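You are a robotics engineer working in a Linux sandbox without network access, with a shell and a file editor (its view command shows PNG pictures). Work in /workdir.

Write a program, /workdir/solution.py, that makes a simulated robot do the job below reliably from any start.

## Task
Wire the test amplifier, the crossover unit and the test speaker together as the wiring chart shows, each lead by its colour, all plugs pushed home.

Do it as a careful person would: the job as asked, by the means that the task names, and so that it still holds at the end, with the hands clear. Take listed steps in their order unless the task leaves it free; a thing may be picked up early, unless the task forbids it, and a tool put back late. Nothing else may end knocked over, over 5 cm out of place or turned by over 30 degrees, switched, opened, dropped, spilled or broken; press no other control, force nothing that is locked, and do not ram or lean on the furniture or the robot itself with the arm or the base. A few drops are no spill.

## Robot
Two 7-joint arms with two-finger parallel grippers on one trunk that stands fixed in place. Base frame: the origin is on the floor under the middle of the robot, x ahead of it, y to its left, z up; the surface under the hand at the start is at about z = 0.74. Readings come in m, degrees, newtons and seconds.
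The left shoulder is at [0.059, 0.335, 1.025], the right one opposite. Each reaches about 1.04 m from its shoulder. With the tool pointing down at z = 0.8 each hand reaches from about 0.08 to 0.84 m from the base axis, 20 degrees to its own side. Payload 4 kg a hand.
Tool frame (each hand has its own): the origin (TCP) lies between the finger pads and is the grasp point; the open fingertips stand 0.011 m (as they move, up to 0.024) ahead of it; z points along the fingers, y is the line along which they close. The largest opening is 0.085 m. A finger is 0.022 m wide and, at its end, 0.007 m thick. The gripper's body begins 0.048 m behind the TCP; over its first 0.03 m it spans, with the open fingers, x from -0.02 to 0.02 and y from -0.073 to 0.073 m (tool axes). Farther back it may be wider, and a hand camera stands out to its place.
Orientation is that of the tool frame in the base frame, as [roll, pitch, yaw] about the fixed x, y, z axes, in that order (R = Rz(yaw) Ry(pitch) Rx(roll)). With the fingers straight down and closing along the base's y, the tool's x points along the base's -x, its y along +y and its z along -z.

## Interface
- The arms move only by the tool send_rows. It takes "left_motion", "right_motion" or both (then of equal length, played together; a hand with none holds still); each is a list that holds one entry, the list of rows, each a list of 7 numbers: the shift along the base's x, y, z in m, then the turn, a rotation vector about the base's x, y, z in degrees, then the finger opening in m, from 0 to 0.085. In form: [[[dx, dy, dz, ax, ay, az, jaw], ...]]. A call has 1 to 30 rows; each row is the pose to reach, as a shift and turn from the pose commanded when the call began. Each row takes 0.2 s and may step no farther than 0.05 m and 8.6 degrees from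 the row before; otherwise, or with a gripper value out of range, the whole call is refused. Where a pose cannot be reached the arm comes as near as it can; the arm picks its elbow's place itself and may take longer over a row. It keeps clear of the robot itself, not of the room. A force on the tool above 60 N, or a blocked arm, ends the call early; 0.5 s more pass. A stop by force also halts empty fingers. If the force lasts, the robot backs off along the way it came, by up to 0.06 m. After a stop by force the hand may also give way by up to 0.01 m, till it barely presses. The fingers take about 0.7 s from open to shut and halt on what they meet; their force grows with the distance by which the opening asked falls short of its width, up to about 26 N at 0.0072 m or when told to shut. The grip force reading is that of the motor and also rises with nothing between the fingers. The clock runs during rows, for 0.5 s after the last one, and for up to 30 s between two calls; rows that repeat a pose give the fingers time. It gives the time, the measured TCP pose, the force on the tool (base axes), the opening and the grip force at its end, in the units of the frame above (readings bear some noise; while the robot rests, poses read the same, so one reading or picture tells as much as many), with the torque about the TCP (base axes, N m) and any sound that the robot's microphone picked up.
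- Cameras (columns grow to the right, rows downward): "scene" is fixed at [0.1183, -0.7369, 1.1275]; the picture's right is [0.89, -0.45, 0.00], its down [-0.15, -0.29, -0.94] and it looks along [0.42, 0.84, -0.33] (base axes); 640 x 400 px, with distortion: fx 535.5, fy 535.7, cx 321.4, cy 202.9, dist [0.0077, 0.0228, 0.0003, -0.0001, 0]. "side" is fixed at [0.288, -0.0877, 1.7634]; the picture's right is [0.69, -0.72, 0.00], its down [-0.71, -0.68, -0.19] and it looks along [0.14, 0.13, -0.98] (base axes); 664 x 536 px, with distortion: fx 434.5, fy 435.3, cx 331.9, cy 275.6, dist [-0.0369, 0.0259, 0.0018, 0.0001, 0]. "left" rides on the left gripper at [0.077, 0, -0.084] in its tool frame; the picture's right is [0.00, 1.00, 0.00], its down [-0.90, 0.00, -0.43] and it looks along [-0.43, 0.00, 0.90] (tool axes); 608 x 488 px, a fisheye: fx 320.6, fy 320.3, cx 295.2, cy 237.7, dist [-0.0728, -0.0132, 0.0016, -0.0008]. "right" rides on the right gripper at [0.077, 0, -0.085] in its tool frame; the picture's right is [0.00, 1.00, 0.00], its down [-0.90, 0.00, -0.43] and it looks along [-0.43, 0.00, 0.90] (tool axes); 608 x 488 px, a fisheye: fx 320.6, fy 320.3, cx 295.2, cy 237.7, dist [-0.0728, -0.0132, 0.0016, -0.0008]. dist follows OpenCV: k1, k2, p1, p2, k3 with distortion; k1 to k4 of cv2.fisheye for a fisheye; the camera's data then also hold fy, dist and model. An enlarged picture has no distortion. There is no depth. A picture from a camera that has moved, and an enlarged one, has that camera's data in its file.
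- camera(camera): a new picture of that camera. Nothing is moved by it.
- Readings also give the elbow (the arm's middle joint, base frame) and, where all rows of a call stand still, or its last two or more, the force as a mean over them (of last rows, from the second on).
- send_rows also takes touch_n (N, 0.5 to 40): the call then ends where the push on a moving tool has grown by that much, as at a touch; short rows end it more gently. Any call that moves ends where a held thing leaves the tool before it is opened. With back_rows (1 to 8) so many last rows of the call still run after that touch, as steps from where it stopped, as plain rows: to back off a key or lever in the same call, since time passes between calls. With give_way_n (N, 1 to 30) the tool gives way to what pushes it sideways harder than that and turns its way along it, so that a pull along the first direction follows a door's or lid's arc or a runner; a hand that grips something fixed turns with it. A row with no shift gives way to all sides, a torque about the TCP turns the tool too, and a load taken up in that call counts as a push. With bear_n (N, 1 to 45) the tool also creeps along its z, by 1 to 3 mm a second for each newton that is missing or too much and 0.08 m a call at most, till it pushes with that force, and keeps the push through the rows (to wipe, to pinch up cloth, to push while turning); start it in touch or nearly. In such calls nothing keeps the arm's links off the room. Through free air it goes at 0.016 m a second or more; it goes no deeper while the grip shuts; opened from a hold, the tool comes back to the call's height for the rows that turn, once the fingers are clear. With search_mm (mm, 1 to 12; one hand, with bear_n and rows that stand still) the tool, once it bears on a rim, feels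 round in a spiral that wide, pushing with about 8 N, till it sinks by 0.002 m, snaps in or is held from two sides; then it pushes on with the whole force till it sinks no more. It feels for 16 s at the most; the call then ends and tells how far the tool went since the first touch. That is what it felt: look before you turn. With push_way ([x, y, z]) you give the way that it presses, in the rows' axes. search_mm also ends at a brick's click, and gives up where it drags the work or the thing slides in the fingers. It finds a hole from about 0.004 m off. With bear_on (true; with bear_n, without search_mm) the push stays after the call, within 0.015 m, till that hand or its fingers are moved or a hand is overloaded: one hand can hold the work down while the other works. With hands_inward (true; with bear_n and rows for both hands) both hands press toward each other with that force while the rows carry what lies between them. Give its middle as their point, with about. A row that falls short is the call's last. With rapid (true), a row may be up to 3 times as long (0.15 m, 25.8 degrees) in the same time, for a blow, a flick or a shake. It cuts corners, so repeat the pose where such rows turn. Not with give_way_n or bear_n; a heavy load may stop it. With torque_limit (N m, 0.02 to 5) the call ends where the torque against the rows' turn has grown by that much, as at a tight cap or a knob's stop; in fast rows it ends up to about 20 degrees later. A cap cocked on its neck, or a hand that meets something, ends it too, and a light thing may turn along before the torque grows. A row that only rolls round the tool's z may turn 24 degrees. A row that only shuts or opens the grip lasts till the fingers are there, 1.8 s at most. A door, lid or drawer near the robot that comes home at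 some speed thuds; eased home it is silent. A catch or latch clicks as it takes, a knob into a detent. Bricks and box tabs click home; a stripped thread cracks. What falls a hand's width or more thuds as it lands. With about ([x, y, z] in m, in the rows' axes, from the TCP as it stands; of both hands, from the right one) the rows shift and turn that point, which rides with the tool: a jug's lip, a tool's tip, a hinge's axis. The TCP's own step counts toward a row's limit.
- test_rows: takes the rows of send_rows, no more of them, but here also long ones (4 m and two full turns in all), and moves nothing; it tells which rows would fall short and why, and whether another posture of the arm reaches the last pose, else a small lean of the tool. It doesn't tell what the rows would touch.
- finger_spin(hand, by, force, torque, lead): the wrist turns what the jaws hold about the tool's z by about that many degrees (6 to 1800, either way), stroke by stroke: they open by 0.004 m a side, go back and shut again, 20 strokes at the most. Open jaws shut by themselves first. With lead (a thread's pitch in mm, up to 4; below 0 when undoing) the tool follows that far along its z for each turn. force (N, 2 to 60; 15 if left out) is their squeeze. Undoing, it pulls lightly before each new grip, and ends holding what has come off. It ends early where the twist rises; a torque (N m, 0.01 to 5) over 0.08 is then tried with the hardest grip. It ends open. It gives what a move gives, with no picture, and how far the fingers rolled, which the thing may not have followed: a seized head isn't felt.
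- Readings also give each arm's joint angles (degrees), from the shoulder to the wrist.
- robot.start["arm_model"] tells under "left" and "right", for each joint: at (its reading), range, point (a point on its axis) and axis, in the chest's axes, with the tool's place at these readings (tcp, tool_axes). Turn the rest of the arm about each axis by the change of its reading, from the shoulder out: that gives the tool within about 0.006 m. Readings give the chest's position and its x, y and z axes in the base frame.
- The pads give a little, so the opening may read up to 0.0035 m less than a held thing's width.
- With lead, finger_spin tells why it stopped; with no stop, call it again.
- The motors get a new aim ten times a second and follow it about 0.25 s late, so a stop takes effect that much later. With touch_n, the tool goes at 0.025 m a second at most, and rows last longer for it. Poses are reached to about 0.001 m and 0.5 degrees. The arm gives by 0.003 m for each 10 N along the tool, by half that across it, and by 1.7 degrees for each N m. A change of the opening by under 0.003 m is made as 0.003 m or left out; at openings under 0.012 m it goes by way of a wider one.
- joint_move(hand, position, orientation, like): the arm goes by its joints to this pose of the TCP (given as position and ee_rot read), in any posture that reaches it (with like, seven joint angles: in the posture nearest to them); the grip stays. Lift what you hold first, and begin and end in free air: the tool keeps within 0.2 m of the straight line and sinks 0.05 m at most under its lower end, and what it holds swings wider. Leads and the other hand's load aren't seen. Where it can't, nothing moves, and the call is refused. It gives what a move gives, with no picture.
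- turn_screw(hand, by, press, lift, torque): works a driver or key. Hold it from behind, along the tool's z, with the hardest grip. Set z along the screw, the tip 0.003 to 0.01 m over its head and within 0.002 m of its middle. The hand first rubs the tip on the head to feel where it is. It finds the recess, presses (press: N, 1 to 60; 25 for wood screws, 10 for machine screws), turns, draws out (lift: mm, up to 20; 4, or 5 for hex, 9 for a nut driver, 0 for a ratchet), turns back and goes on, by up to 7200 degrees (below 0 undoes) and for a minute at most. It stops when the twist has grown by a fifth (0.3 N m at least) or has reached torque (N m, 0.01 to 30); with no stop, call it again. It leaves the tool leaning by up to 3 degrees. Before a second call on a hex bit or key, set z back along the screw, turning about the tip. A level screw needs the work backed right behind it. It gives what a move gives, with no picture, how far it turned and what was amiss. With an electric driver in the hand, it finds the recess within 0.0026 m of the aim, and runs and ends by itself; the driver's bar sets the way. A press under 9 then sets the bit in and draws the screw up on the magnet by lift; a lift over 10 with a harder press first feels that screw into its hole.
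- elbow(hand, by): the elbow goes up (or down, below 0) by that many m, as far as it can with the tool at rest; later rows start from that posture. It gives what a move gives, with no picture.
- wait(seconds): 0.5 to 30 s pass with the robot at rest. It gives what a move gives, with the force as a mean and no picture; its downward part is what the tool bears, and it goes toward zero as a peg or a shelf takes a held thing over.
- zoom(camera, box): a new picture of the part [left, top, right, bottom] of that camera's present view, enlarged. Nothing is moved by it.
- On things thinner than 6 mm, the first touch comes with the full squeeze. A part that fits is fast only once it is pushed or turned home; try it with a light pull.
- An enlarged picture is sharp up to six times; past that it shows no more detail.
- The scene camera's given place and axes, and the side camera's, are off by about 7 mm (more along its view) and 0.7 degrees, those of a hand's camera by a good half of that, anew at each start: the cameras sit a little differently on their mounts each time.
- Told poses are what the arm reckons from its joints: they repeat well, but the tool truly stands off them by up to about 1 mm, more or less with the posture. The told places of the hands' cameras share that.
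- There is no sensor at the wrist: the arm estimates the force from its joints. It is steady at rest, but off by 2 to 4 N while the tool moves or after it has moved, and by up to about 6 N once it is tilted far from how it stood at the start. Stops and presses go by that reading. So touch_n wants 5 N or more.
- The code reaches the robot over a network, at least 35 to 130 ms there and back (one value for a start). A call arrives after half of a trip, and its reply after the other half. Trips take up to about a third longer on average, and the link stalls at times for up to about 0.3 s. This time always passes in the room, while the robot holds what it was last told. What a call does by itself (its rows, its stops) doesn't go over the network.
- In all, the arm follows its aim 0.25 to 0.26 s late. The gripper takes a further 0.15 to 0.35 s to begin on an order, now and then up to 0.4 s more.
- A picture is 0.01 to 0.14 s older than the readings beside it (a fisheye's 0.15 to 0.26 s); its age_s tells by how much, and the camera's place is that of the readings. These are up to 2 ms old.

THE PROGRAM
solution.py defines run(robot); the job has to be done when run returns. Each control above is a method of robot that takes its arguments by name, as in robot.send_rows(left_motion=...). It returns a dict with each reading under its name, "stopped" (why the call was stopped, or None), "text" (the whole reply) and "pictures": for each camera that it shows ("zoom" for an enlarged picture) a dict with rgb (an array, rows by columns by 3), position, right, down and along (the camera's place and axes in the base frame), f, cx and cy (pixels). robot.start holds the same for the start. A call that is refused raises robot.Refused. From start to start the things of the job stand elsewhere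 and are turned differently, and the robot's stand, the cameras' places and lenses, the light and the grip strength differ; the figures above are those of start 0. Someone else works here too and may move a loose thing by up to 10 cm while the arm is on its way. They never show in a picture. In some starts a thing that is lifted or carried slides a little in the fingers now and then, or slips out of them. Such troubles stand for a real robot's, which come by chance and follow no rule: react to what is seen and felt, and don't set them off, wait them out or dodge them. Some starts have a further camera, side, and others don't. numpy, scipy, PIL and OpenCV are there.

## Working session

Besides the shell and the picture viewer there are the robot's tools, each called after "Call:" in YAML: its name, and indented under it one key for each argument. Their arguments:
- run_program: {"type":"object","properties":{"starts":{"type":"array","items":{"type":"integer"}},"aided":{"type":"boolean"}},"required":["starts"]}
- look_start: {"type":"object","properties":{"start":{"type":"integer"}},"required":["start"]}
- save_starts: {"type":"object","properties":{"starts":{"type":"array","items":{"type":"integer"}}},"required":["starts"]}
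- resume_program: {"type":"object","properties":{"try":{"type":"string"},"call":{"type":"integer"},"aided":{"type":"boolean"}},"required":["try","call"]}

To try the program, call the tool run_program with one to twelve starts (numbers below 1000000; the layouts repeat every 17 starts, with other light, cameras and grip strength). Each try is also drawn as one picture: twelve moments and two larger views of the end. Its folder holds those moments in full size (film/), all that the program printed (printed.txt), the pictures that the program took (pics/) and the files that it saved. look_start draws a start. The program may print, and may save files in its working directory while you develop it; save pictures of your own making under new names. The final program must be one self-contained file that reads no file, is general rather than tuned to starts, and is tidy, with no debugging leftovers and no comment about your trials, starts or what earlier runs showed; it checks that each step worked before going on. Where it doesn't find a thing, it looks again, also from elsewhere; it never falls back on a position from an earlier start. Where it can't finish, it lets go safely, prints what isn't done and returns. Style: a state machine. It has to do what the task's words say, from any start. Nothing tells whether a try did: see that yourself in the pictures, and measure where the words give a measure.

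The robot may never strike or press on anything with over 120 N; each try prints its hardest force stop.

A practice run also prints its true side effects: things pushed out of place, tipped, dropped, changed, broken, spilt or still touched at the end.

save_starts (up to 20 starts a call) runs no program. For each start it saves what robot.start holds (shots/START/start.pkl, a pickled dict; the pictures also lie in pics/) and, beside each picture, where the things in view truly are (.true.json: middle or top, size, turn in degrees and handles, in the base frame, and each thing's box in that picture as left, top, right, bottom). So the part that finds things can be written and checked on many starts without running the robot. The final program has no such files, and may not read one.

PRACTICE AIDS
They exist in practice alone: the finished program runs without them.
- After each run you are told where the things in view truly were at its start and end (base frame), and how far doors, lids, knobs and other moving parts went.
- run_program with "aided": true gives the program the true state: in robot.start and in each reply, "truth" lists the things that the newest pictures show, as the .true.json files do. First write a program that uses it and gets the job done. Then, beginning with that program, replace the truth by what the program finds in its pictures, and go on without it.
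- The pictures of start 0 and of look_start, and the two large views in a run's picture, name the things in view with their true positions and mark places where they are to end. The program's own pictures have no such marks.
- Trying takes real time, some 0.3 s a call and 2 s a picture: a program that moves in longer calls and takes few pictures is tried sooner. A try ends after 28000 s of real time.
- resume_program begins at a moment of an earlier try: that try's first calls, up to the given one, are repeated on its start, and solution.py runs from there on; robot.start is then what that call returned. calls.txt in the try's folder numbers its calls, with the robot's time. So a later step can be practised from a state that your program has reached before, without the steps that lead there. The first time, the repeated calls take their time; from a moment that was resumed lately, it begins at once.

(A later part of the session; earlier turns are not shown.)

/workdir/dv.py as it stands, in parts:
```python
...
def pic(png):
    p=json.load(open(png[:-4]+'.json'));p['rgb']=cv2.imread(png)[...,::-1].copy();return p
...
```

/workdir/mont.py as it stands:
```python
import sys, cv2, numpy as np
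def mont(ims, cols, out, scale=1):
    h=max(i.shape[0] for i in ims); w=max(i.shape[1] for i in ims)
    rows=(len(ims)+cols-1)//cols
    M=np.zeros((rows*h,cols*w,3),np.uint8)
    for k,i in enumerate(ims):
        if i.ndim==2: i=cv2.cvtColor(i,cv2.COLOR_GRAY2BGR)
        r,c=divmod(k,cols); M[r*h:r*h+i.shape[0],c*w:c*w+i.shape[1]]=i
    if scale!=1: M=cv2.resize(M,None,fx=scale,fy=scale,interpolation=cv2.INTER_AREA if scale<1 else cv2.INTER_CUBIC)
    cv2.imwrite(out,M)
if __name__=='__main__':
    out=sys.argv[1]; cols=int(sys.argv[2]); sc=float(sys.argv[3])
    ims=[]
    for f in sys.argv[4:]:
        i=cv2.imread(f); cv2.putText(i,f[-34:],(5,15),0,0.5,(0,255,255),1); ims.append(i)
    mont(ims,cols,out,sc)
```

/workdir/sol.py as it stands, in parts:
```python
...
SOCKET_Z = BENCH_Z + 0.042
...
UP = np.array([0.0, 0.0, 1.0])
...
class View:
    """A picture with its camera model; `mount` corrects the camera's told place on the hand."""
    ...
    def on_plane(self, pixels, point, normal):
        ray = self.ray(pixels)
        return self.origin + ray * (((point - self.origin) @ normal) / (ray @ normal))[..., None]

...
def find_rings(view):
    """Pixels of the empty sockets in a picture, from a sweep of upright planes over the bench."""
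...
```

```bash
cd /workdir && cat slip_tail.py && cat runs/021_start80/printed.txt && grep -v "^   go" runs/021_start80/log.txt | cut -c1-220 | head -230
```

```text
import random
class Job(Job):
    rnd = None
    def carry(self):
        self.rnd = self.rnd or random.Random(int(self.rig.middle()[0] * 1e7))
        r, hand = self.rnd.random(), self.hand
        if r < 0.25:
            real = hand.go
            def go(*path, **options):
                del hand.go
                poses = hand.poses_along(path, 0.02)
                k = self.rnd.randrange(4, len(poses))
                if real(*poses[:k], **options):
                    dbg("  FAKE drop", k, len(poses))
                    real(replace(hand.aim, opening=0.03), pressing=True); real(replace(hand.aim, opening=0.0), pressing=True)
                return False
            hand.go = go
        elif r < 0.5:
            step = [self.rnd.uniform(-0.007, 0.007), 0, self.rnd.uniform(-0.002, 0.002), 0, self.rnd.uniform(-12, 12), 0]
            dbg("  FAKE slide", np.round(step, 4))
            self.held = self.held.nudged(np.array(step))
        return super().carry()
Blue lead, crossover LOW: the plug has to be drawn into the open.
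Green lead, crossover COM: the plug slipped out of the fingers.
Blue lead, crossover LOW: there is no room for the fingers.
Blue lead, crossover LOW: there is no room for the fingers.
Red lead, amplifier PLUS: the hole is not seen.
Red lead, amplifier PLUS: the plug slipped out of the fingers.
Blue lead, crossover LOW: there is no room for the fingers.
Blue lead, crossover LOW: there is no room for the fingers.
Yellow lead, speaker TWEETER: the plug is not where it was seen.
Blue lead, crossover LOW: there is no room for the fingers.
Blue lead, crossover LOW: there is no room for the fingers.
Blue lead, speaker WOOFER: there is no room for the fingers.
Blue lead, speaker WOOFER: there is no room for the fingers.
Blue lead, speaker WOOFER: there is no room for the fingers.
Black lead, amplifier MINUS: the plug did not snap in.
Black lead, amplifier MINUS: neither the plug nor the socket is seen.
Black lead, crossover IN-: the plug has to be drawn into the open.
Black lead, crossover IN-: the plug has to be drawn into the open.
Black lead, crossover IN-: the plug did not snap in.
Black lead, crossover IN-: the plug needs another push.
Black lead, crossover IN-: the plug needs another push.
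Black lead, amplifier MINUS: neither the plug nor the socket is seen.
Blue lead, crossover LOW: the plug has to be drawn into the open.
Blue lead, crossover LOW: the plug has to be drawn into the open.
Blue lead, crossover LOW: the plug slipped out of the fingers.
Blue lead, crossover LOW: the plug is not in the socket.
Black lead, amplifier MINUS: the plug needs another push.
Black lead, amplifier MINUS: the plug needs another push.
Blue lead, crossover LOW: the plug has to be drawn into the open.
Blue lead, crossover LOW: the plug has to be drawn into the open.
Blue lead, crossover LOW: the plug slipped out of the fingers.
Blue lead, crossover LOW: the plug has to be drawn into the open.
Red lead, amplifier PLUS: the plug is not where it was seen.
Red lead, amplifier PLUS: the plug is not found.
Red lead, crossover IN+: the plug is not found.
Red lead, amplifier PLUS: the plug is not where it was seen.
Red lead, amplifier PLUS: the plug is not found.
Red lead, crossover IN+: the plug is not found.
Red lead, amplifier PLUS: the plug is not found.
Red lead, crossover IN+: the plug is not found.
Red lead, amplifier PLUS: the plug is not found.
Red lead, crossover IN+: the plug is not found.
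Red lead, crossover IN+: the plug is not found.
Red lead, crossover IN+: the plug is not found.
Not done: the red plug is not home in amplifier PLUS.
Not done: the red plug is not home in crossover IN+.
STATE get_ready None
STATE survey None
STATE calibrate None
  adjust [9, 9, 5, 4, 8, 6] [array([ 0.9, -2.7, -1.6, -0. ,  0.2, -0.2]), array([-2.1, -3.1, -0.3,  0.2, -0.3, -0.2])] [(array([0.6835, 0.0665, 0.7821]), 1.8), (array([ 0.7098, -0.1998,  0.7819]), 1.1), (array([ 0.5316, 
  adjust [9, 9, 5, 4, 8, 6] [array([ 0.9, -2.7, -1.6, -0. ,  0.2, -0.2]), array([-2.1, -3.1, -0.3,  0.2, -0.3, -0.2])] [(array([0.6835, 0.0665, 0.7821]), 1.8), (array([ 0.7098, -0.1998,  0.7819]), 1.1), (array([ 0.5316, 
STATE choose None
  order ('blue', 'yellow', 'green', 'black', 'red') 0.044
  move 1.039 red [0.647 0.399 0.747] -16 0.96 ('crossover', 'IN+')
  move 0.439 red [0.633 0.353 0.747] -16 0.96 ('amplifier', 'PLUS')
  move 1.324 black [0.603 0.249 0.747] 17 1.0 ('crossover', 'IN-')
  move 0.724 black [0.606 0.201 0.747] -20 1.0 ('amplifier', 'MINUS')
  move 0.0 blue [ 0.617 -0.182  0.747] -9 0.99 ('crossover', 'LOW')
  move 0.6 blue [ 0.621 -0.23   0.747] -4 1.0 ('speaker', 'WOOFER')
  move 0.91 green [0.603 0.121 0.747] -19 1.0 ('crossover', 'COM')
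  move 0.31 green [0.588 0.075 0.747] -17 1.0 ('speaker', 'COM')
  move 0.367 yellow [ 0.46  -0.07   0.747] 170 0.68 ('crossover', 'HIGH')
  move 0.301 yellow [ 0.462 -0.102  0.747] -175 0.7 ('speaker', 'TWEETER')
STATE inspect ('crossover', 'LOW')
  top right [ 0.6177 -0.1827  0.746 ] -9.6 -1.4 1.0
  map 1
  tow 5.79 -0.12 [ 0.498 -0.163  0.765] -1 0.03 to [ 0.392 -0.154  0.765] -61
  SETBACK the plug has to be drawn into the open
STATE draw_out ('crossover', 'LOW')
STATE withdraw ('crossover', 'LOW')
STATE choose ('crossover', 'LOW')
  order ('yellow', 'green', 'blue', 'black', 'red') 0.003
  move 1.038 red [0.646 0.399 0.747] -16 0.96 ('crossover', 'IN+')
  move 0.438 red [0.633 0.353 0.747] -16 0.96 ('amplifier', 'PLUS')
  move 1.321 black [0.603 0.249 0.747] 17 1.0 ('crossover', 'IN-')
  move 0.721 black [0.606 0.2   0.747] -20 1.0 ('amplifier', 'MINUS')
  move 0.042 blue [ 0.506 -0.204  0.747] -23 0.98 ('crossover', 'LOW')
  move 0.642 blue [ 0.497 -0.217  0.747] -18 0.99 ('speaker', 'WOOFER')
  move 0.601 green [0.603 0.121 0.747] -19 1.0 ('crossover', 'COM')
  move 0.001 green [0.588 0.075 0.747] -17 1.0 ('speaker', 'COM')
  move 0.338 yellow [ 0.46  -0.07   0.747] 170 0.69 ('crossover', 'HIGH')
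  move 0.321 yellow [ 0.462 -0.103  0.747] -175 0.69 ('speaker', 'TWEETER')
STATE inspect ('speaker', 'COM')
  top right [0.5913 0.0727 0.7457] -16.8 -1.3 1.0
  map 2
  hold Hold(offset=-0.002, opening=0.03, aside=0.0, floor=0.0004) 0.0
STATE grasp ('speaker', 'COM')
  hover [-0.1 -0.  -0.2] 0.1 -0.3 -4 1.0
  hover [ 1.4 -0.  -2.1] 0.0 0.8 -6 1.0
STATE carry ('speaker', 'COM')
STATE take_aim ('speaker', 'COM')
  held [ 1.23  0.26 -0.44] 0.3 1.2 -3 0.9
  hole [ 0.   -0.2   0.75] 0.74
STATE enter ('speaker', 'COM')
  miss [ 0.   -0.23  0.22]
  depth 7.17
STATE push ('speaker', 'COM')
  depth 19.16
  final True 19.21 False [19.21 -0.03 -1.01] [19.99 -0.21 -0.63]
STATE withdraw ('speaker', 'COM')
STATE choose ('speaker', 'COM')
  order ('yellow', 'blue', 'black', 'red') 0.0
  move 0.694 red [0.646 0.398 0.747] -16 0.96 ('crossover', 'IN+')
  move 0.094 red [0.633 0.352 0.747] -16 0.96 ('amplifier', 'PLUS')
  move 0.865 black [0.603 0.248 0.747] 17 1.0 ('crossover', 'IN-')
  move 0.265 black [0.606 0.199 0.747] -20 1.0 ('amplifier', 'MINUS')
  move 0.005 blue [ 0.535 -0.209  0.747] -31 0.94 ('crossover', 'LOW')
  move 0.605 blue [ 0.535 -0.225  0.747] -28 0.95 ('speaker', 'WOOFER')
  move -0.2 green [0.442 0.004 0.747] 79 0.98 ('crossover', 'COM')
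  move 0.368 yellow [ 0.478 -0.078  0.747] -179 0.68 ('crossover', 'HIGH')
  move 0.471 yellow [ 0.481 -0.115  0.747] -172 0.71 ('speaker', 'TWEETER')
STATE inspect ('crossover', 'COM')
  top left [0.4414 0.0046 0.7463] 78.5 -0.9 1.0
  map 3
  hold Hold(offset=-0.002, opening=0.03, aside=0.0, floor=0.0004) 0.0
STATE grasp ('crossover', 'COM')
  hover [-3.4  2.  -0.2] -0.1 -0.6 -16 1.0
  hover [-1.5  2.  -2.7] -0.1 1.0 -15 1.0
STATE carry ('crossover', 'COM')
  FAKE drop 6 21
  SETBACK the plug slipped out of the fingers
STATE withdraw ('crossover', 'COM')
STATE choose ('crossover', 'COM')
  order ('yellow', 'blue', 'black', 'red') 0.0
  move 0.696 red [0.647 0.399 0.747] -16 0.95 ('crossover', 'IN+')
  move 0.096 red [0.633 0.353 0.747] -16 0.96 ('amplifier', 'PLUS')
  move 0.856 black [0.603 0.248 0.747] 17 1.0 ('crossover', 'IN-')
  move 0.256 black [0.606 0.2   0.747] -20 1.0 ('amplifier', 'MINUS')
  move 0.007 blue [ 0.541 -0.21   0.747] -37 0.98 ('crossover', 'LOW')
  move 0.607 blue [ 0.536 -0.225  0.747] -32 0.97 ('speaker', 'WOOFER')
  move -0.2 green [0.46  0.019 0.747] 100 0.98 ('crossover', 'COM')
  move 0.434 yellow [ 0.482 -0.079  0.747] 178 0.66 ('crossover', 'HIGH')
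  move 0.557 yellow [ 0.477 -0.116  0.747] -173 0.67 ('speaker', 'TWEETER')
STATE inspect ('crossover', 'COM')
  top left [0.4589 0.0204 0.7463] 100.8 -0.2 1.0
  map 4
  hold Hold(offset=-0.002, opening=0.03, aside=0.0, floor=0.0004) 0.0
STATE grasp ('crossover', 'COM')
  hover [-3.4  2.8 -0.2] -0.1 -0.6 -10 0.96
  hover [-0.8  2.8 -3.6] -0.1 1.5 -13 0.99
STATE carry ('crossover', 'COM')
STATE take_aim ('crossover', 'COM')
  held [ 0.77  1.46 -0.85] 1.3 -0.1 -12 0.9
  hole [-0.01  0.39 -1.12] 0.69
STATE enter ('crossover', 'COM')
  miss [ 0.01 -0.37 -0.47]
  depth 6.3
STATE push ('crossover', 'COM')
  depth 17.52
  final True 17.45 False [17.45  0.27 -0.71] [16.35  0.62 -1.27]
STATE withdraw ('crossover', 'COM')
STATE choose ('crossover', 'COM')
  touching blue yellow True 0.016
  touching yellow blue False 0.006
  order ('blue', 'yellow', 'black', 'red') 0.062
  move 0.721 red [0.647 0.399 0.747] -16 0.96 ('crossover', 'IN+')
  move 0.121 red [0.634 0.352 0.747] -16 0.96 ('amplifier', 'PLUS')
  move 0.87 black [0.604 0.248 0.747] 17 1.0 ('crossover', 'IN-')
  move 0.27 black [0.606 0.199 0.747] -20 1.0 ('amplifier', 'MINUS')
  move 0.0 blue [ 0.556 -0.175  0.747] -75 0.96 ('crossover', 'LOW')
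  move 0.6 blue [ 0.544 -0.183  0.747] -74 0.94 ('speaker', 'WOOFER')
  move 0.736 yellow [ 0.483 -0.074  0.747] 177 0.62 ('crossover', 'HIGH')
  move 0.208 yellow [ 0.496 -0.112  0.747] 15 0.76 ('speaker', 'TWEETER')
STATE inspect ('crossover', 'LOW')
  top right [ 0.5452 -0.1832  0.7463] -74.2 -1.0 0.86
  map 5
  SETBACK there is no room for the fingers
STATE choose ('crossover', 'LOW')
  touching blue yellow True 0.2
  touching yellow blue False 0.007
  order ('yellow', 'blue', 'black', 'red') 0.147
  move 0.721 red [0.647 0.399 0.747] -15 0.96 ('crossover', 'IN+')
  move 0.121 red [0.634 0.353 0.747] -16 0.96 ('amplifier', 'PLUS')
  move 0.867 black [0.604 0.248 0.747] 17 1.0 ('crossover', 'IN-')
  move 0.267 black [0.606 0.2   0.747] -20 1.0 ('amplifier', 'MINUS')
  move 0.099 blue [ 0.544 -0.182  0.747] -74 0.95 ('crossover', 'LOW')
  move 1.23 blue [ 0.708 -0.538  0.747] -99 0.62 ('speaker', 'WOOFER')
  move 0.68 yellow [ 0.483 -0.074  0.747] 176 0.61 ('crossover', 'HIGH')
  move 0.135 yellow [ 0.497 -0.112  0.747] 15 0.75 ('speaker', 'TWEETER')
STATE inspect ('crossover', 'LOW')
  top right [ 0.5452 -0.183   0.7464] -74.1 -0.8 0.87
  map 6
  SETBACK there is no room for the fingers
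STATE choose ('crossover', 'LOW')
  touching blue yellow True 0.2
  touching yellow blue False 0.014
  order ('yellow', 'blue', 'black', 'red') 0.178
  move 0.703 red [0.647 0.399 0.747] -16 0.96 ('crossover', 'IN+')
  move 0.103 red [0.634 0.353 0.747] -16 0.96 ('amplifier', 'PLUS')
  move 0.885 black [0.604 0.248 0.747] 17 1.0 ('crossover', 'IN-')
  move 0.285 black [0.606 0.2   0.747] -20 1.0 ('amplifier', 'MINUS')
  move 0.222 blue [ 0.544 -0.182  0.747] -74 0.94 ('crossover', 'LOW')
  move 1.185 blue [ 0.708 -0.539  0.747] -100 0.63 ('speaker', 'WOOFER')
  move 0.469 yellow [ 0.488 -0.079  0.747] -4 0.65 ('crossover', 'HIGH')
  move 0.162 yellow [ 0.497 -0.113  0.747] 15 0.75 ('speaker', 'TWEETER')
STATE inspect ('amplifier', 'PLUS')
  top left [0.637  0.352  0.7463] -16.4 -0.6 0.97
  map 7
  hold Hold(offset=-0.002, opening=0.03, aside=0.0, floor=0.0048) 2.02
STATE grasp ('amplifier', 'PLUS')
  hover [ 1.3 -2.8  0. ] 0.1 0.5 -4 0.96
  hover [ 1.  -2.8  0.4] 0.1 0.7 -4 0.96
STATE carry ('amplifier', 'PLUS')
STATE take_aim ('amplifier', 'PLUS')
  held [ 0.22  1.07 -0.63] -0.0 0.6 -6 0.85
  hole [-0.5  -4.85  4.9 ] 0.22
  SETBACK the hole is not seen
STATE put_down_and_relocate ('amplifier', 'PLUS')
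STATE relocate ('amplifier', 'PLUS')
  relocate Unit(name='amplifier', middle=array([ 0.53164412, -0.07009369,  0.78191279]), yaw=np.float64(-5.828115863563271)) None {'PLUS': 7, 'MINUS': 7}
  relocate Unit(name='amplifier', middle=array([ 0.53164412, -0.07009369,  0.78191279]), yaw=np.float64(-5.828115863563271)) None {'PLUS': 7, 'MINUS': 7}
  relocate Unit(name='amplifier', middle=array([ 0.53164412, -0.07009369,  0.78191279]), yaw=np.float64(-5.828115863563271)) None {'PLUS': 9, 'MINUS': 9}
STATE choose ('amplifier', 'PLUS')
  touching blue yellow True 0.016
  touching yellow blue False 0.014
  order ('blue', 'yellow', 'black', 'red') 0.071
  move 0.701 red [0.426 0.354 0.747] 35 0.97 ('crossover', 'IN+')
  move 0.101 red [0.439 0.256 0.747] 63 0.96 ('amplifier', 'PLUS')
  move 0.888 black [0.605 0.249 0.747] 20 1.0 ('crossover', 'IN-')
  move 0.288 black [0.607 0.201 0.747] -17 1.0 ('amplifier', 'MINUS')
  move 0.15 blue [ 0.556 -0.175  0.747] -75 0.96 ('crossover', 'LOW')
  move 0.6 blue [ 0.544 -0.183  0.747] -74 0.94 ('speaker', 'WOOFER')
  move 0.725 yellow [ 0.492 -0.08   0.747] -5 0.6 ('crossover', 'HIGH')
  move 0.277 yellow [ 0.498 -0.112  0.747] 15 0.74 ('speaker', 'TWEETER')
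STATE inspect ('amplifier', 'PLUS')
  top left [0.4411 0.2567 0.7466] 62.5 -1.1 0.95
  map 8
  hold Hold(offset=-0.002, opening=0.024, aside=0.0, floor=0.0004) 1.1
STATE grasp ('amplifier', 'PLUS')
  hover [-4.9  2.1 -0.2] -0.2 -0.3 -5 0.97
  hover [-2.2  2.  -3.5] -0.2 1.4 -3 0.95
STATE carry ('amplifier', 'PLUS')
  FAKE drop 20 25
  SETBACK the plug slipped out of the fingers
STATE withdraw ('amplifier', 'PLUS')
STATE choose ('amplifier', 'PLUS')
  touching blue yellow True 0.2
  touching yellow blue False 0.015
  order ('yellow', 'blue', 'black') 0.179
  move 0.889 black [0.604 0.248 0.747] 20 1.0 ('crossover', 'IN-')
  move 0.289 black [0.606 0.2   0.747] -16 1.0 ('amplifier', 'MINUS')
  move 0.221 blue [ 0.544 -0.183  0.747] -74 0.94 ('crossover', 'LOW')
  move 1.171 blue [ 0.708 -0.538  0.747] -99 0.63 ('speaker', 'WOOFER')
  move 0.521 yellow [ 0.489 -0.079  0.747] -5 0.63 ('crossover', 'HIGH')
  move 0.169 yellow [ 0.496 -0.112  0.747] 15 0.74 ('speaker', 'TWEETER')
STATE choose ('speaker', 'TWEETER')
  touching blue yellow True 0.016
  touching yellow blue False 0.015
  order ('blue', 'yellow', 'black') 0.063
  move 1.249 black [ 0.453 -0.481  0.747] 58 0.46 ('crossover', 'IN-')
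  move 1.772 black [ 0.452 -0.54   0.747] 71 0.49 ('amplifier', 'MINUS')
  move 0.15 blue [ 0.557 -0.175  0.747] -76 0.98 ('crossover', 'LOW')
  move 0.6 blue [ 0.545 -0.182  0.747] -75 0.94 ('speaker', 'WOOFER')
  move 0.582 yellow [ 0.479 -0.074  0.747] -3 0.66 ('crossover', 'HIGH')
  move 0.163 yellow [ 0.501 -0.116  0.747] 15 0.79 ('speaker', 'TWEETER')
STATE inspect ('crossover', 'LOW')
  top right [ 0.5454 -0.1828  0.7464] -74.2 -1.0 0.87
  map 9
  SETBACK there is no room for the fingers
STATE choose ('crossover', 'LOW')
  touching blue yellow True 0.016
  touching yellow blue False 0.022
  order ('blue', 'yellow') 0.058
  move 1.638 black [ 0.451 -0.54   0.747] 73 0.49 ('amplifier', 'MINUS')
  move 0.3 blue [ 0.557 -0.175  0.747] -75 0.98 ('crossover', 'LOW')
  move 0.6 blue [ 0.544 -0.182  0.747] -75 0.93 ('speaker', 'WOOFER')
  move 0.78 yellow [ 0.461 -0.081  0.747] 9 0.64 ('crossover', 'HIGH')
  move 0.436 yellow [ 0.499 -0.112  0.747] 15 0.71 ('speaker', 'TWEETER')
STATE inspect ('crossover', 'LOW')
  top left [ 0.5575 -0.1734  0.746 ] -73.9 -2.0 0.89
  map 10
  SETBACK there is no room for the fingers
STATE choose ('crossover', 'LOW')
  touching blue yellow True 0.016
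  touching yellow blue False 0.005
  order ('blue', 'yellow') 0.066
```

```bash
cd /workdir && ls runs/021_start80/pics | head -12 && head -5 runs/021_start80/log.txt | cut -c1-600; grep adjust runs/021_start80/log.txt | cut -c1-700; python3 mont.py view/m.png 2 1.3 $(ls runs/021_start80/pics/*.png | grep -E "left|right" | head -8 | tail -6)
```

```text
000_left.json
000_left.png
000_right.json
000_right.png
000_scene.json
000_scene.png
000_side.json
000_side.png
005_left.json
005_left.png
006_right.json
006_right.png
STATE get_ready None
STATE survey None
   go left [0.46 0.2  0.93] 25.0 0.0 0.085 err [ 0.1 -0.2  0.3] F [ 1.3 -1.1  0.5] w 0.0853 t 12.0  
   go right [ 0.46 -0.2   0.93] 25.0 0.0 0.085 err [-0.4  0.   0.1] F [0.1 0.  0.6] w 0.0853 t 12.0  
STATE calibrate None
  adjust [9, 9, 5, 4, 8, 6] [array([ 0.9, -2.7, -1.6, -0. ,  0.2, -0.2]), array([-2.1, -3.1, -0.3,  0.2, -0.3, -0.2])] [(array([0.6835, 0.0665, 0.7821]), 1.8), (array([ 0.7098, -0.1998,  0.7819]), 1.1), (array([ 0.5316, -0.0701,  0.7819]), -5.8)] [np.float64(0.6), np.float64(0.22), np.float64(0.42), np.float64(0.15), np.float64(0.41), np.float64(0.24)]
  adjust [9, 9, 5, 4, 8, 6] [array([ 0.9, -2.7, -1.6, -0. ,  0.2, -0.2]), array([-2.1, -3.1, -0.3,  0.2, -0.3, -0.2])] [(array([0.6835, 0.0665, 0.7821]), 1.8), (array([ 0.7098, -0.1998,  0.7819]), 1.1), (array([ 0.5316, -0.0701,  0.7819]), -5.8)] [np.float64(0.6), np.float64(0.22), np.float64(0.42), np.float64(0.15), np.float64(0.41), np.float64(0.24)]
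```

View /workdir/view/m.png

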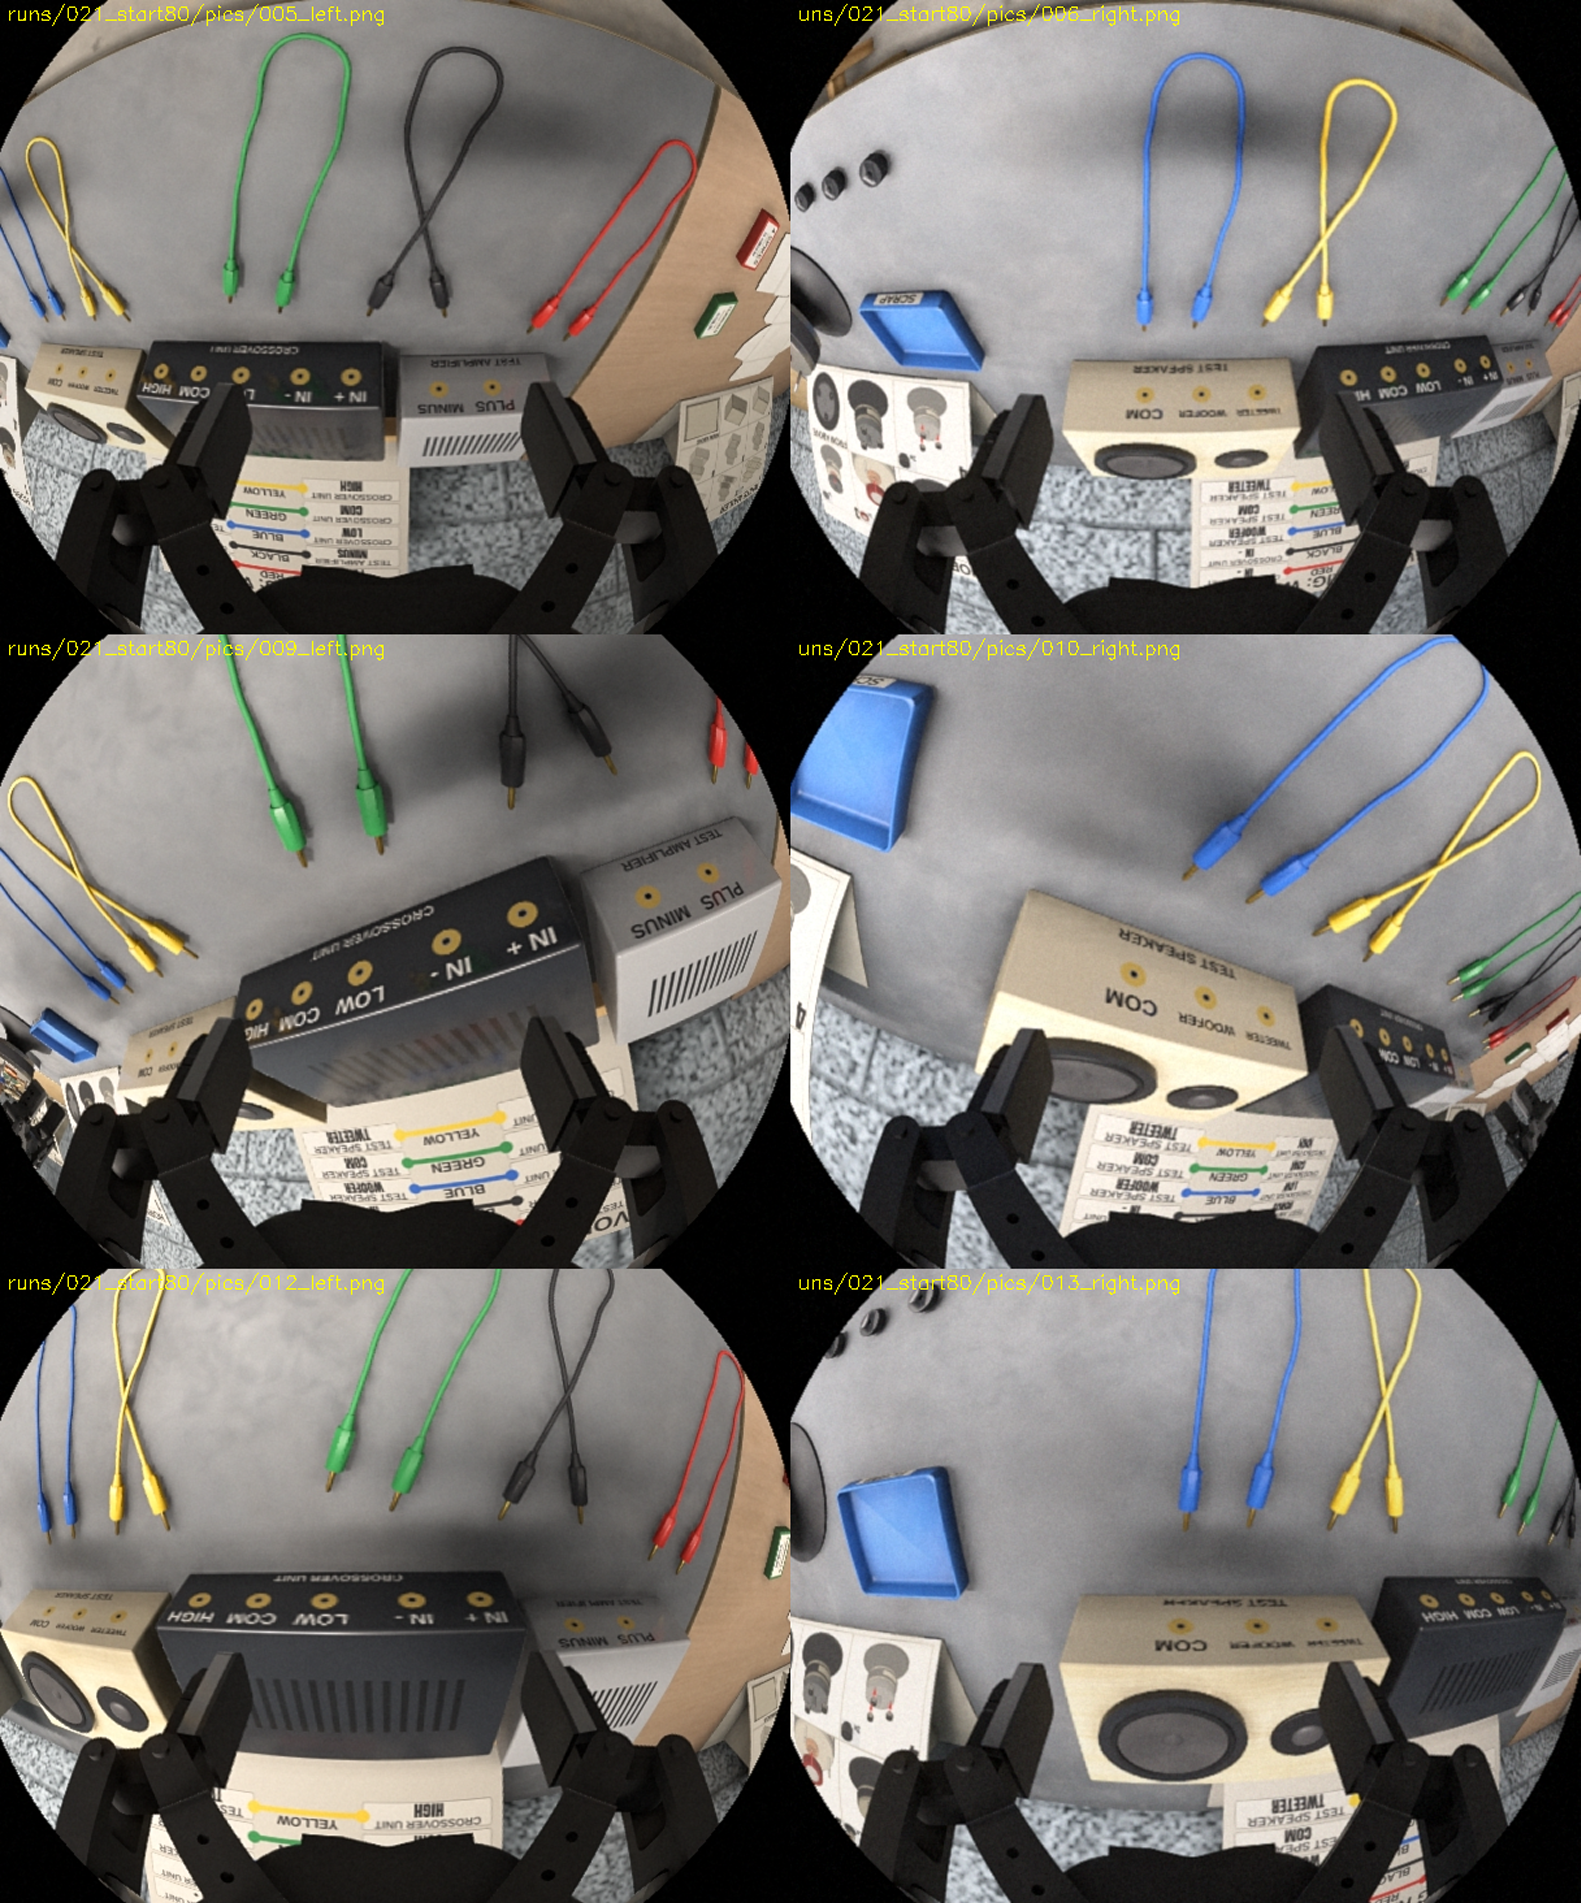

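```bash
cd /workdir && cat dv.py | head -40; cat ed.py; cat summ.py; cat pushstat.py
```

```text
import json, glob, cv2, numpy as np, pickle, time
from mont import mont
def pic(png):
    p=json.load(open(png[:-4]+'.json'));p['rgb']=cv2.imread(png)[...,::-1].copy();return p
def draw(im,v,plug,col=(0,255,0),r=0):
    import sol
    l,n,k=sol.outline(v,plug)
    for p in v.project(plug.surface(l)): cv2.circle(im,tuple(int(q) for q in np.round(p)),r,col,-1)
def sub(path, old, new, count=1):
    path='/workdir/src/'+path
    s=open(path).read()
    assert s.count(old)>=1, (path, old[:60])
    open(path,'w').write(s.replace(old,new,count))
def between(path, start, end, new):
    path='/workdir/src/'+path
    s=open(path).read(); i=s.index(start); j=s.index(end,i) if end else len(s)
    open(path,'w').write(s[:i]+new+s[j:])
B,S,G,H,P,J='p1_base.py p2_sock.py p3_plug.py p4_hand.py p5_plan.py p6_job.py'.split()
import sys,re,glob
for d in sys.argv[1:]:
    L=open(d+'/log.txt').read().split('\n')
    t=[l for l in L if l.startswith('   go')][-1]
    print('=====',d,'t',re.search(r' t ([\d.]+)',t).group(1), open(d+'/printed.txt').read().strip().split('\n')[-1][:80])
    out=[];cur=''
    for l in L:
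        if l.startswith('STATE inspect'): out.append(cur); cur=re.sub(r"[(),']",'',l[14:]).replace('crossover','x').replace('speaker','s').replace('amplifier','a')+':'
        elif l.startswith('  top'): p=l.replace('[',' ').replace(']',' ').split(); cur+=f' {p[1][0].upper()}({float(p[2]):.3f},{float(p[3]):.3f},{float(p[5]):.0f}) q{p[7]}'
        elif l.startswith('  map'): cur+=' m'+l.split()[1]
        elif l.startswith('  hold'):
            m=re.search(r'offset=(\S+), opening=(\S+), aside=(\S+), floor=(\S+)\) (\S+)',l); cur+=' %s%g/%g c%s'%('HI' if float(m[4])>0.001 else 'lo',float(m[1])*1e3,float(m[2])*1e3,m[5])
        elif l.startswith('  tow'): cur+=' TOW '+' '.join(l.split()[1:3])
        elif l.startswith('  SETBACK'): cur+=' !'+l[10:]+';'
        elif l.startswith('  final'): cur+=' '+('ok' if 'True' in l else 'NOSNAP')+l.split()[2]
        elif l.startswith('  unreach'): cur+=' unreach'
        elif l.startswith('  crossings'): cur+=' X'+','.join(l.split()[2:])
        elif l.startswith('  slid'): cur+=' slid'
        elif l.startswith('  FAKE'): cur+=' '+l.split()[1].upper()
        elif l.startswith('  verify') and True:
            p=l.split()
            if abs(float(p[-3]))>1.3 or float(p[-2])<0.6: cur+=' V'+p[2][1:-2]+'(%s,%s,%s)'%tuple(p[-3:])
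        elif l.startswith('   go'):
            s=re.search(r' t [\d.]+ (.*)',l).group(1).replace('snap','').strip()
            if s: cur+=' <'+s[:50]+'>'
    out.append(cur)
    for o in out:
        if re.fullmatch(r'\S+ \S+: \S+ q\S+ m\d+ lo\S+ c\S+ ok\S+',o) and '-v' not in sys.argv[0]: print('   ',o.split(':')[0],o.split()[2],end=';')
        else: print('\n  ',o)
    print()
import re,glob,sys,numpy as np
R=[]
for f in sum([glob.glob(a+'/log.txt') for a in sys.argv[1:]],[]):
    L=open(f).read().split('\n'); prev=''
    for i,l in enumerate(L):
        if l.startswith('STATE push') and prev.startswith('STATE enter'):
            gos=[]
            for m in L[i+1:]:
                if m.startswith('  final'): fin=m; break
                if m.startswith('   go'): gos.append(m)
            v=lambda m:[np.array(a.split(),float) for a in re.findall(r'\[([^\]]*)\]',m)[:3]]
            p,e,F=v(gos[0]); tilt=float(gos[0].split(']')[1].split()[0])
            tip=np.array(re.findall(r'\[([^\]]*)\]',fin)[0].split(),float)
            R.append([p[0],abs(p[1]),gos[0].split()[1]=='left',tilt,len(gos)-1,*e,*F,*tip])
        if l.startswith('STATE'): prev=l
R=np.array(R,float); np.set_printoptions(precision=2,suppress=True,linewidth=170)
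print('x |y| left tilt steps ex ey ez Fx Fy Fz tipx tipy tipz'); print(len(R))
for name,m in [('all',R[:,0]>0),('1step',R[:,4]==1),('2step',R[:,4]==2),('3+',R[:,4]>2),('HI',R[:,3]<12),('LO',R[:,3]>=12),('near',R[:,0]<0.61),('far',R[:,0]>0.67),('left',R[:,2]==1),('right',R[:,2]==0)]:
    if m.sum(): print('%6s %3d'%(name,m.sum()),R[m].mean(0),'sd',R[m].std(0)[[7,10,11,13]])
```

```bash
cd /workdir && cat > t_survey.py <<'EOF'
import sol, glob, sys, numpy as np, cv2
from dv import pic
from sol import *
d=sys.argv[1]
fs=[f for f in sorted(glob.glob(d+'/pics/*.png')) if not f.split('/')[-1].startswith('000') and ('left' in f or 'right' in f)][:6]
for f in fs:
    v=View(pic(f)); r=find_rings(v); p=v.on_plane(r,SOCKET_Z*UP,UP)
    print(f); print(np.column_stack([r.round(),p[:,:2].round(3)]))
EOF
python3 t_survey.py runs/021_start80; grep -h adjust runs/02[01]_*/log.txt runs/018_*/log.txt | awk 'NR%2==0' | cut -c1-30
```

```text
runs/021_start80/pics/005_left.png
[[ 3.37e+02  2.99e+02  7.07e-01  2.51e-01]
 [ 3.78e+02  2.97e+02  7.07e-01  3.05e-01]
 [ 2.70e+02  2.89e+02  6.83e-01  1.68e-01]
 [ 2.30e+02  2.89e+02  6.84e-01  1.20e-01]
 [ 1.85e+02  2.88e+02  6.86e-01  6.00e-02]
 [ 1.52e+02  2.87e+02  6.87e-01  1.20e-02]
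 [ 1.24e+02  2.85e+02  6.88e-01 -3.60e-02]
 [ 8.40e+01  2.88e+02  7.10e-01 -1.29e-01]
 [ 6.30e+01  2.86e+02  7.10e-01 -1.84e-01]
 [ 4.50e+01  2.83e+02  7.12e-01 -2.41e-01]
 [ 4.80e+01  1.76e+02  4.89e-01 -4.90e-02]
 [ 6.30e+01  2.07e+02  5.35e-01 -5.20e-02]
 [ 5.67e+02  1.98e+02  5.14e-01  5.21e-01]]
runs/021_start80/pics/006_right.png
[[ 4.29e+02  2.90e+02  6.98e-01 -2.50e-02]
 [ 3.59e+02  3.01e+02  7.19e-01 -1.19e-01]
 [ 2.72e+02  3.03e+02  7.20e-01 -2.31e-01]
 [ 4.60e+02  2.87e+02  6.97e-01  2.50e-02]
 [ 3.16e+02  3.03e+02  7.20e-01 -1.75e-01]
 [ 4.87e+02  2.84e+02  6.96e-01  7.40e-02]
 [ 5.15e+02  2.81e+02  6.94e-01  1.36e-01]
 [ 5.34e+02  2.78e+02  6.94e-01  1.86e-01]
 [ 5.54e+02  2.82e+02  7.20e-01  2.73e-01]
 [ 4.14e+02  1.68e+02  5.01e-01 -1.06e-01]
 [ 4.07e+02  1.97e+02  5.33e-01 -1.05e-01]
 [ 8.30e+01  2.29e+02  5.71e-01 -4.39e-01]
 [ 7.60e+01  2.29e+02  5.71e-01 -4.51e-01]
 [ 9.30e+01  2.31e+02  5.74e-01 -4.23e-01]]
runs/021_start80/pics/009_left.png
[[ 4.01e+02  2.14e+02  6.83e-01  1.67e-01]
 [ 3.43e+02  2.36e+02  6.85e-01  1.19e-01]
 [ 4.98e+02  2.01e+02  7.08e-01  2.51e-01]
 [ 2.76e+02  2.59e+02  6.87e-01  5.90e-02]
 [ 5.44e+02  1.82e+02  7.07e-01  3.04e-01]
 [ 2.31e+02  2.75e+02  6.88e-01  1.00e-02]
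 [ 1.95e+02  2.88e+02  6.89e-01 -3.90e-02]]
runs/021_start80/pics/010_right.png
[[ 2.64e+02  2.61e+02  7.15e-01 -2.29e-01]
 [ 3.19e+02  2.79e+02  7.14e-01 -1.73e-01]
 [ 3.66e+02  2.93e+02  7.13e-01 -1.16e-01]
 [ 4.36e+02  3.02e+02  6.91e-01 -2.10e-02]]
runs/021_start80/pics/012_left.png
[[ 3.16e+02  2.54e+02  6.85e-01  1.21e-01]
 [ 3.69e+02  2.53e+02  6.84e-01  1.69e-01]
 [ 4.42e+02  2.73e+02  7.09e-01  2.52e-01]
 [ 2.49e+02  2.54e+02  6.87e-01  6.10e-02]
 [ 1.98e+02  2.55e+02  6.88e-01  1.30e-02]
 [ 4.81e+02  2.71e+02  7.08e-01  3.06e-01]
 [ 1.53e+02  2.54e+02  6.89e-01 -3.40e-02]
 [ 9.10e+01  2.67e+02  7.11e-01 -1.26e-01]
 [ 6.10e+01  2.65e+02  7.12e-01 -1.81e-01]
 [ 3.70e+01  2.63e+02  7.13e-01 -2.36e-01]]
runs/021_start80/pics/013_right.png
[[ 3.00e+02  2.74e+02  7.16e-01 -2.31e-01]
 [ 3.59e+02  2.74e+02  7.15e-01 -1.76e-01]
 [ 4.13e+02  2.73e+02  7.14e-01 -1.20e-01]
 [ 4.91e+02  2.55e+02  6.93e-01 -2.70e-02]
 [ 5.20e+02  2.54e+02  6.92e-01  2.20e-02]
 [ 5.44e+02  2.53e+02  6.91e-01  7.20e-02]]
  adjust [8, 7, 5, 6, 7, 6] [a
  adjust [10, 9, 5, 6, 8, 8] [
  adjust [8, 9, 5, 6, 8, 7] [a
  adjust [10, 9, 5, 6, 7, 8] [
  adjust [9, 9, 6, 6, 8, 8] [a
  adjust [8, 10, 5, 6, 7, 7] [
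  adjust [10, 7, 5, 6, 6, 7] [
  adjust [10, 9, 5, 6, 7, 8] [
  adjust [10, 7, 5, 6, 8, 6] [
  adjust [9, 10, 6, 6, 8, 8] [
  adjust [8, 9, 5, 6, 7, 6] [a
  adjust [7, 10, 6, 6, 8, 7] [
  adjust [8, 9, 6, 6, 7, 8] [a
  adjust [8, 9, 5, 6, 6, 7] [a
  adjust [10, 9, 5, 6, 7, 8] [
  adjust [9, 9, 5, 4, 8, 6] [a
  adjust [7, 8, 5, 6, 7, 7] [a
  adjust [9, 9, 6, 6, 7, 6] [a
  adjust [8, 7, 5, 6, 7, 6] [a
  adjust [10, 9, 5, 6, 7, 8] [
  adjust [10, 9, 5, 6, 6, 6] [
  adjust [8, 9, 5, 6, 8, 7] [a
  adjust [9, 9, 6, 6, 6, 8] [a
  adjust [8, 9, 6, 6, 6, 5] [a
  adjust [9, 9, 5, 6, 8, 7] [a
  adjust [10, 6, 5, 6, 7, 6] [
  adjust [8, 7, 5, 6, 7, 8] [a
  adjust [8, 9, 5, 6, 5, 8] [a
  adjust [10, 7, 5, 6, 7, 7] [
  adjust [8, 10, 5, 6, 7, 8] [
```

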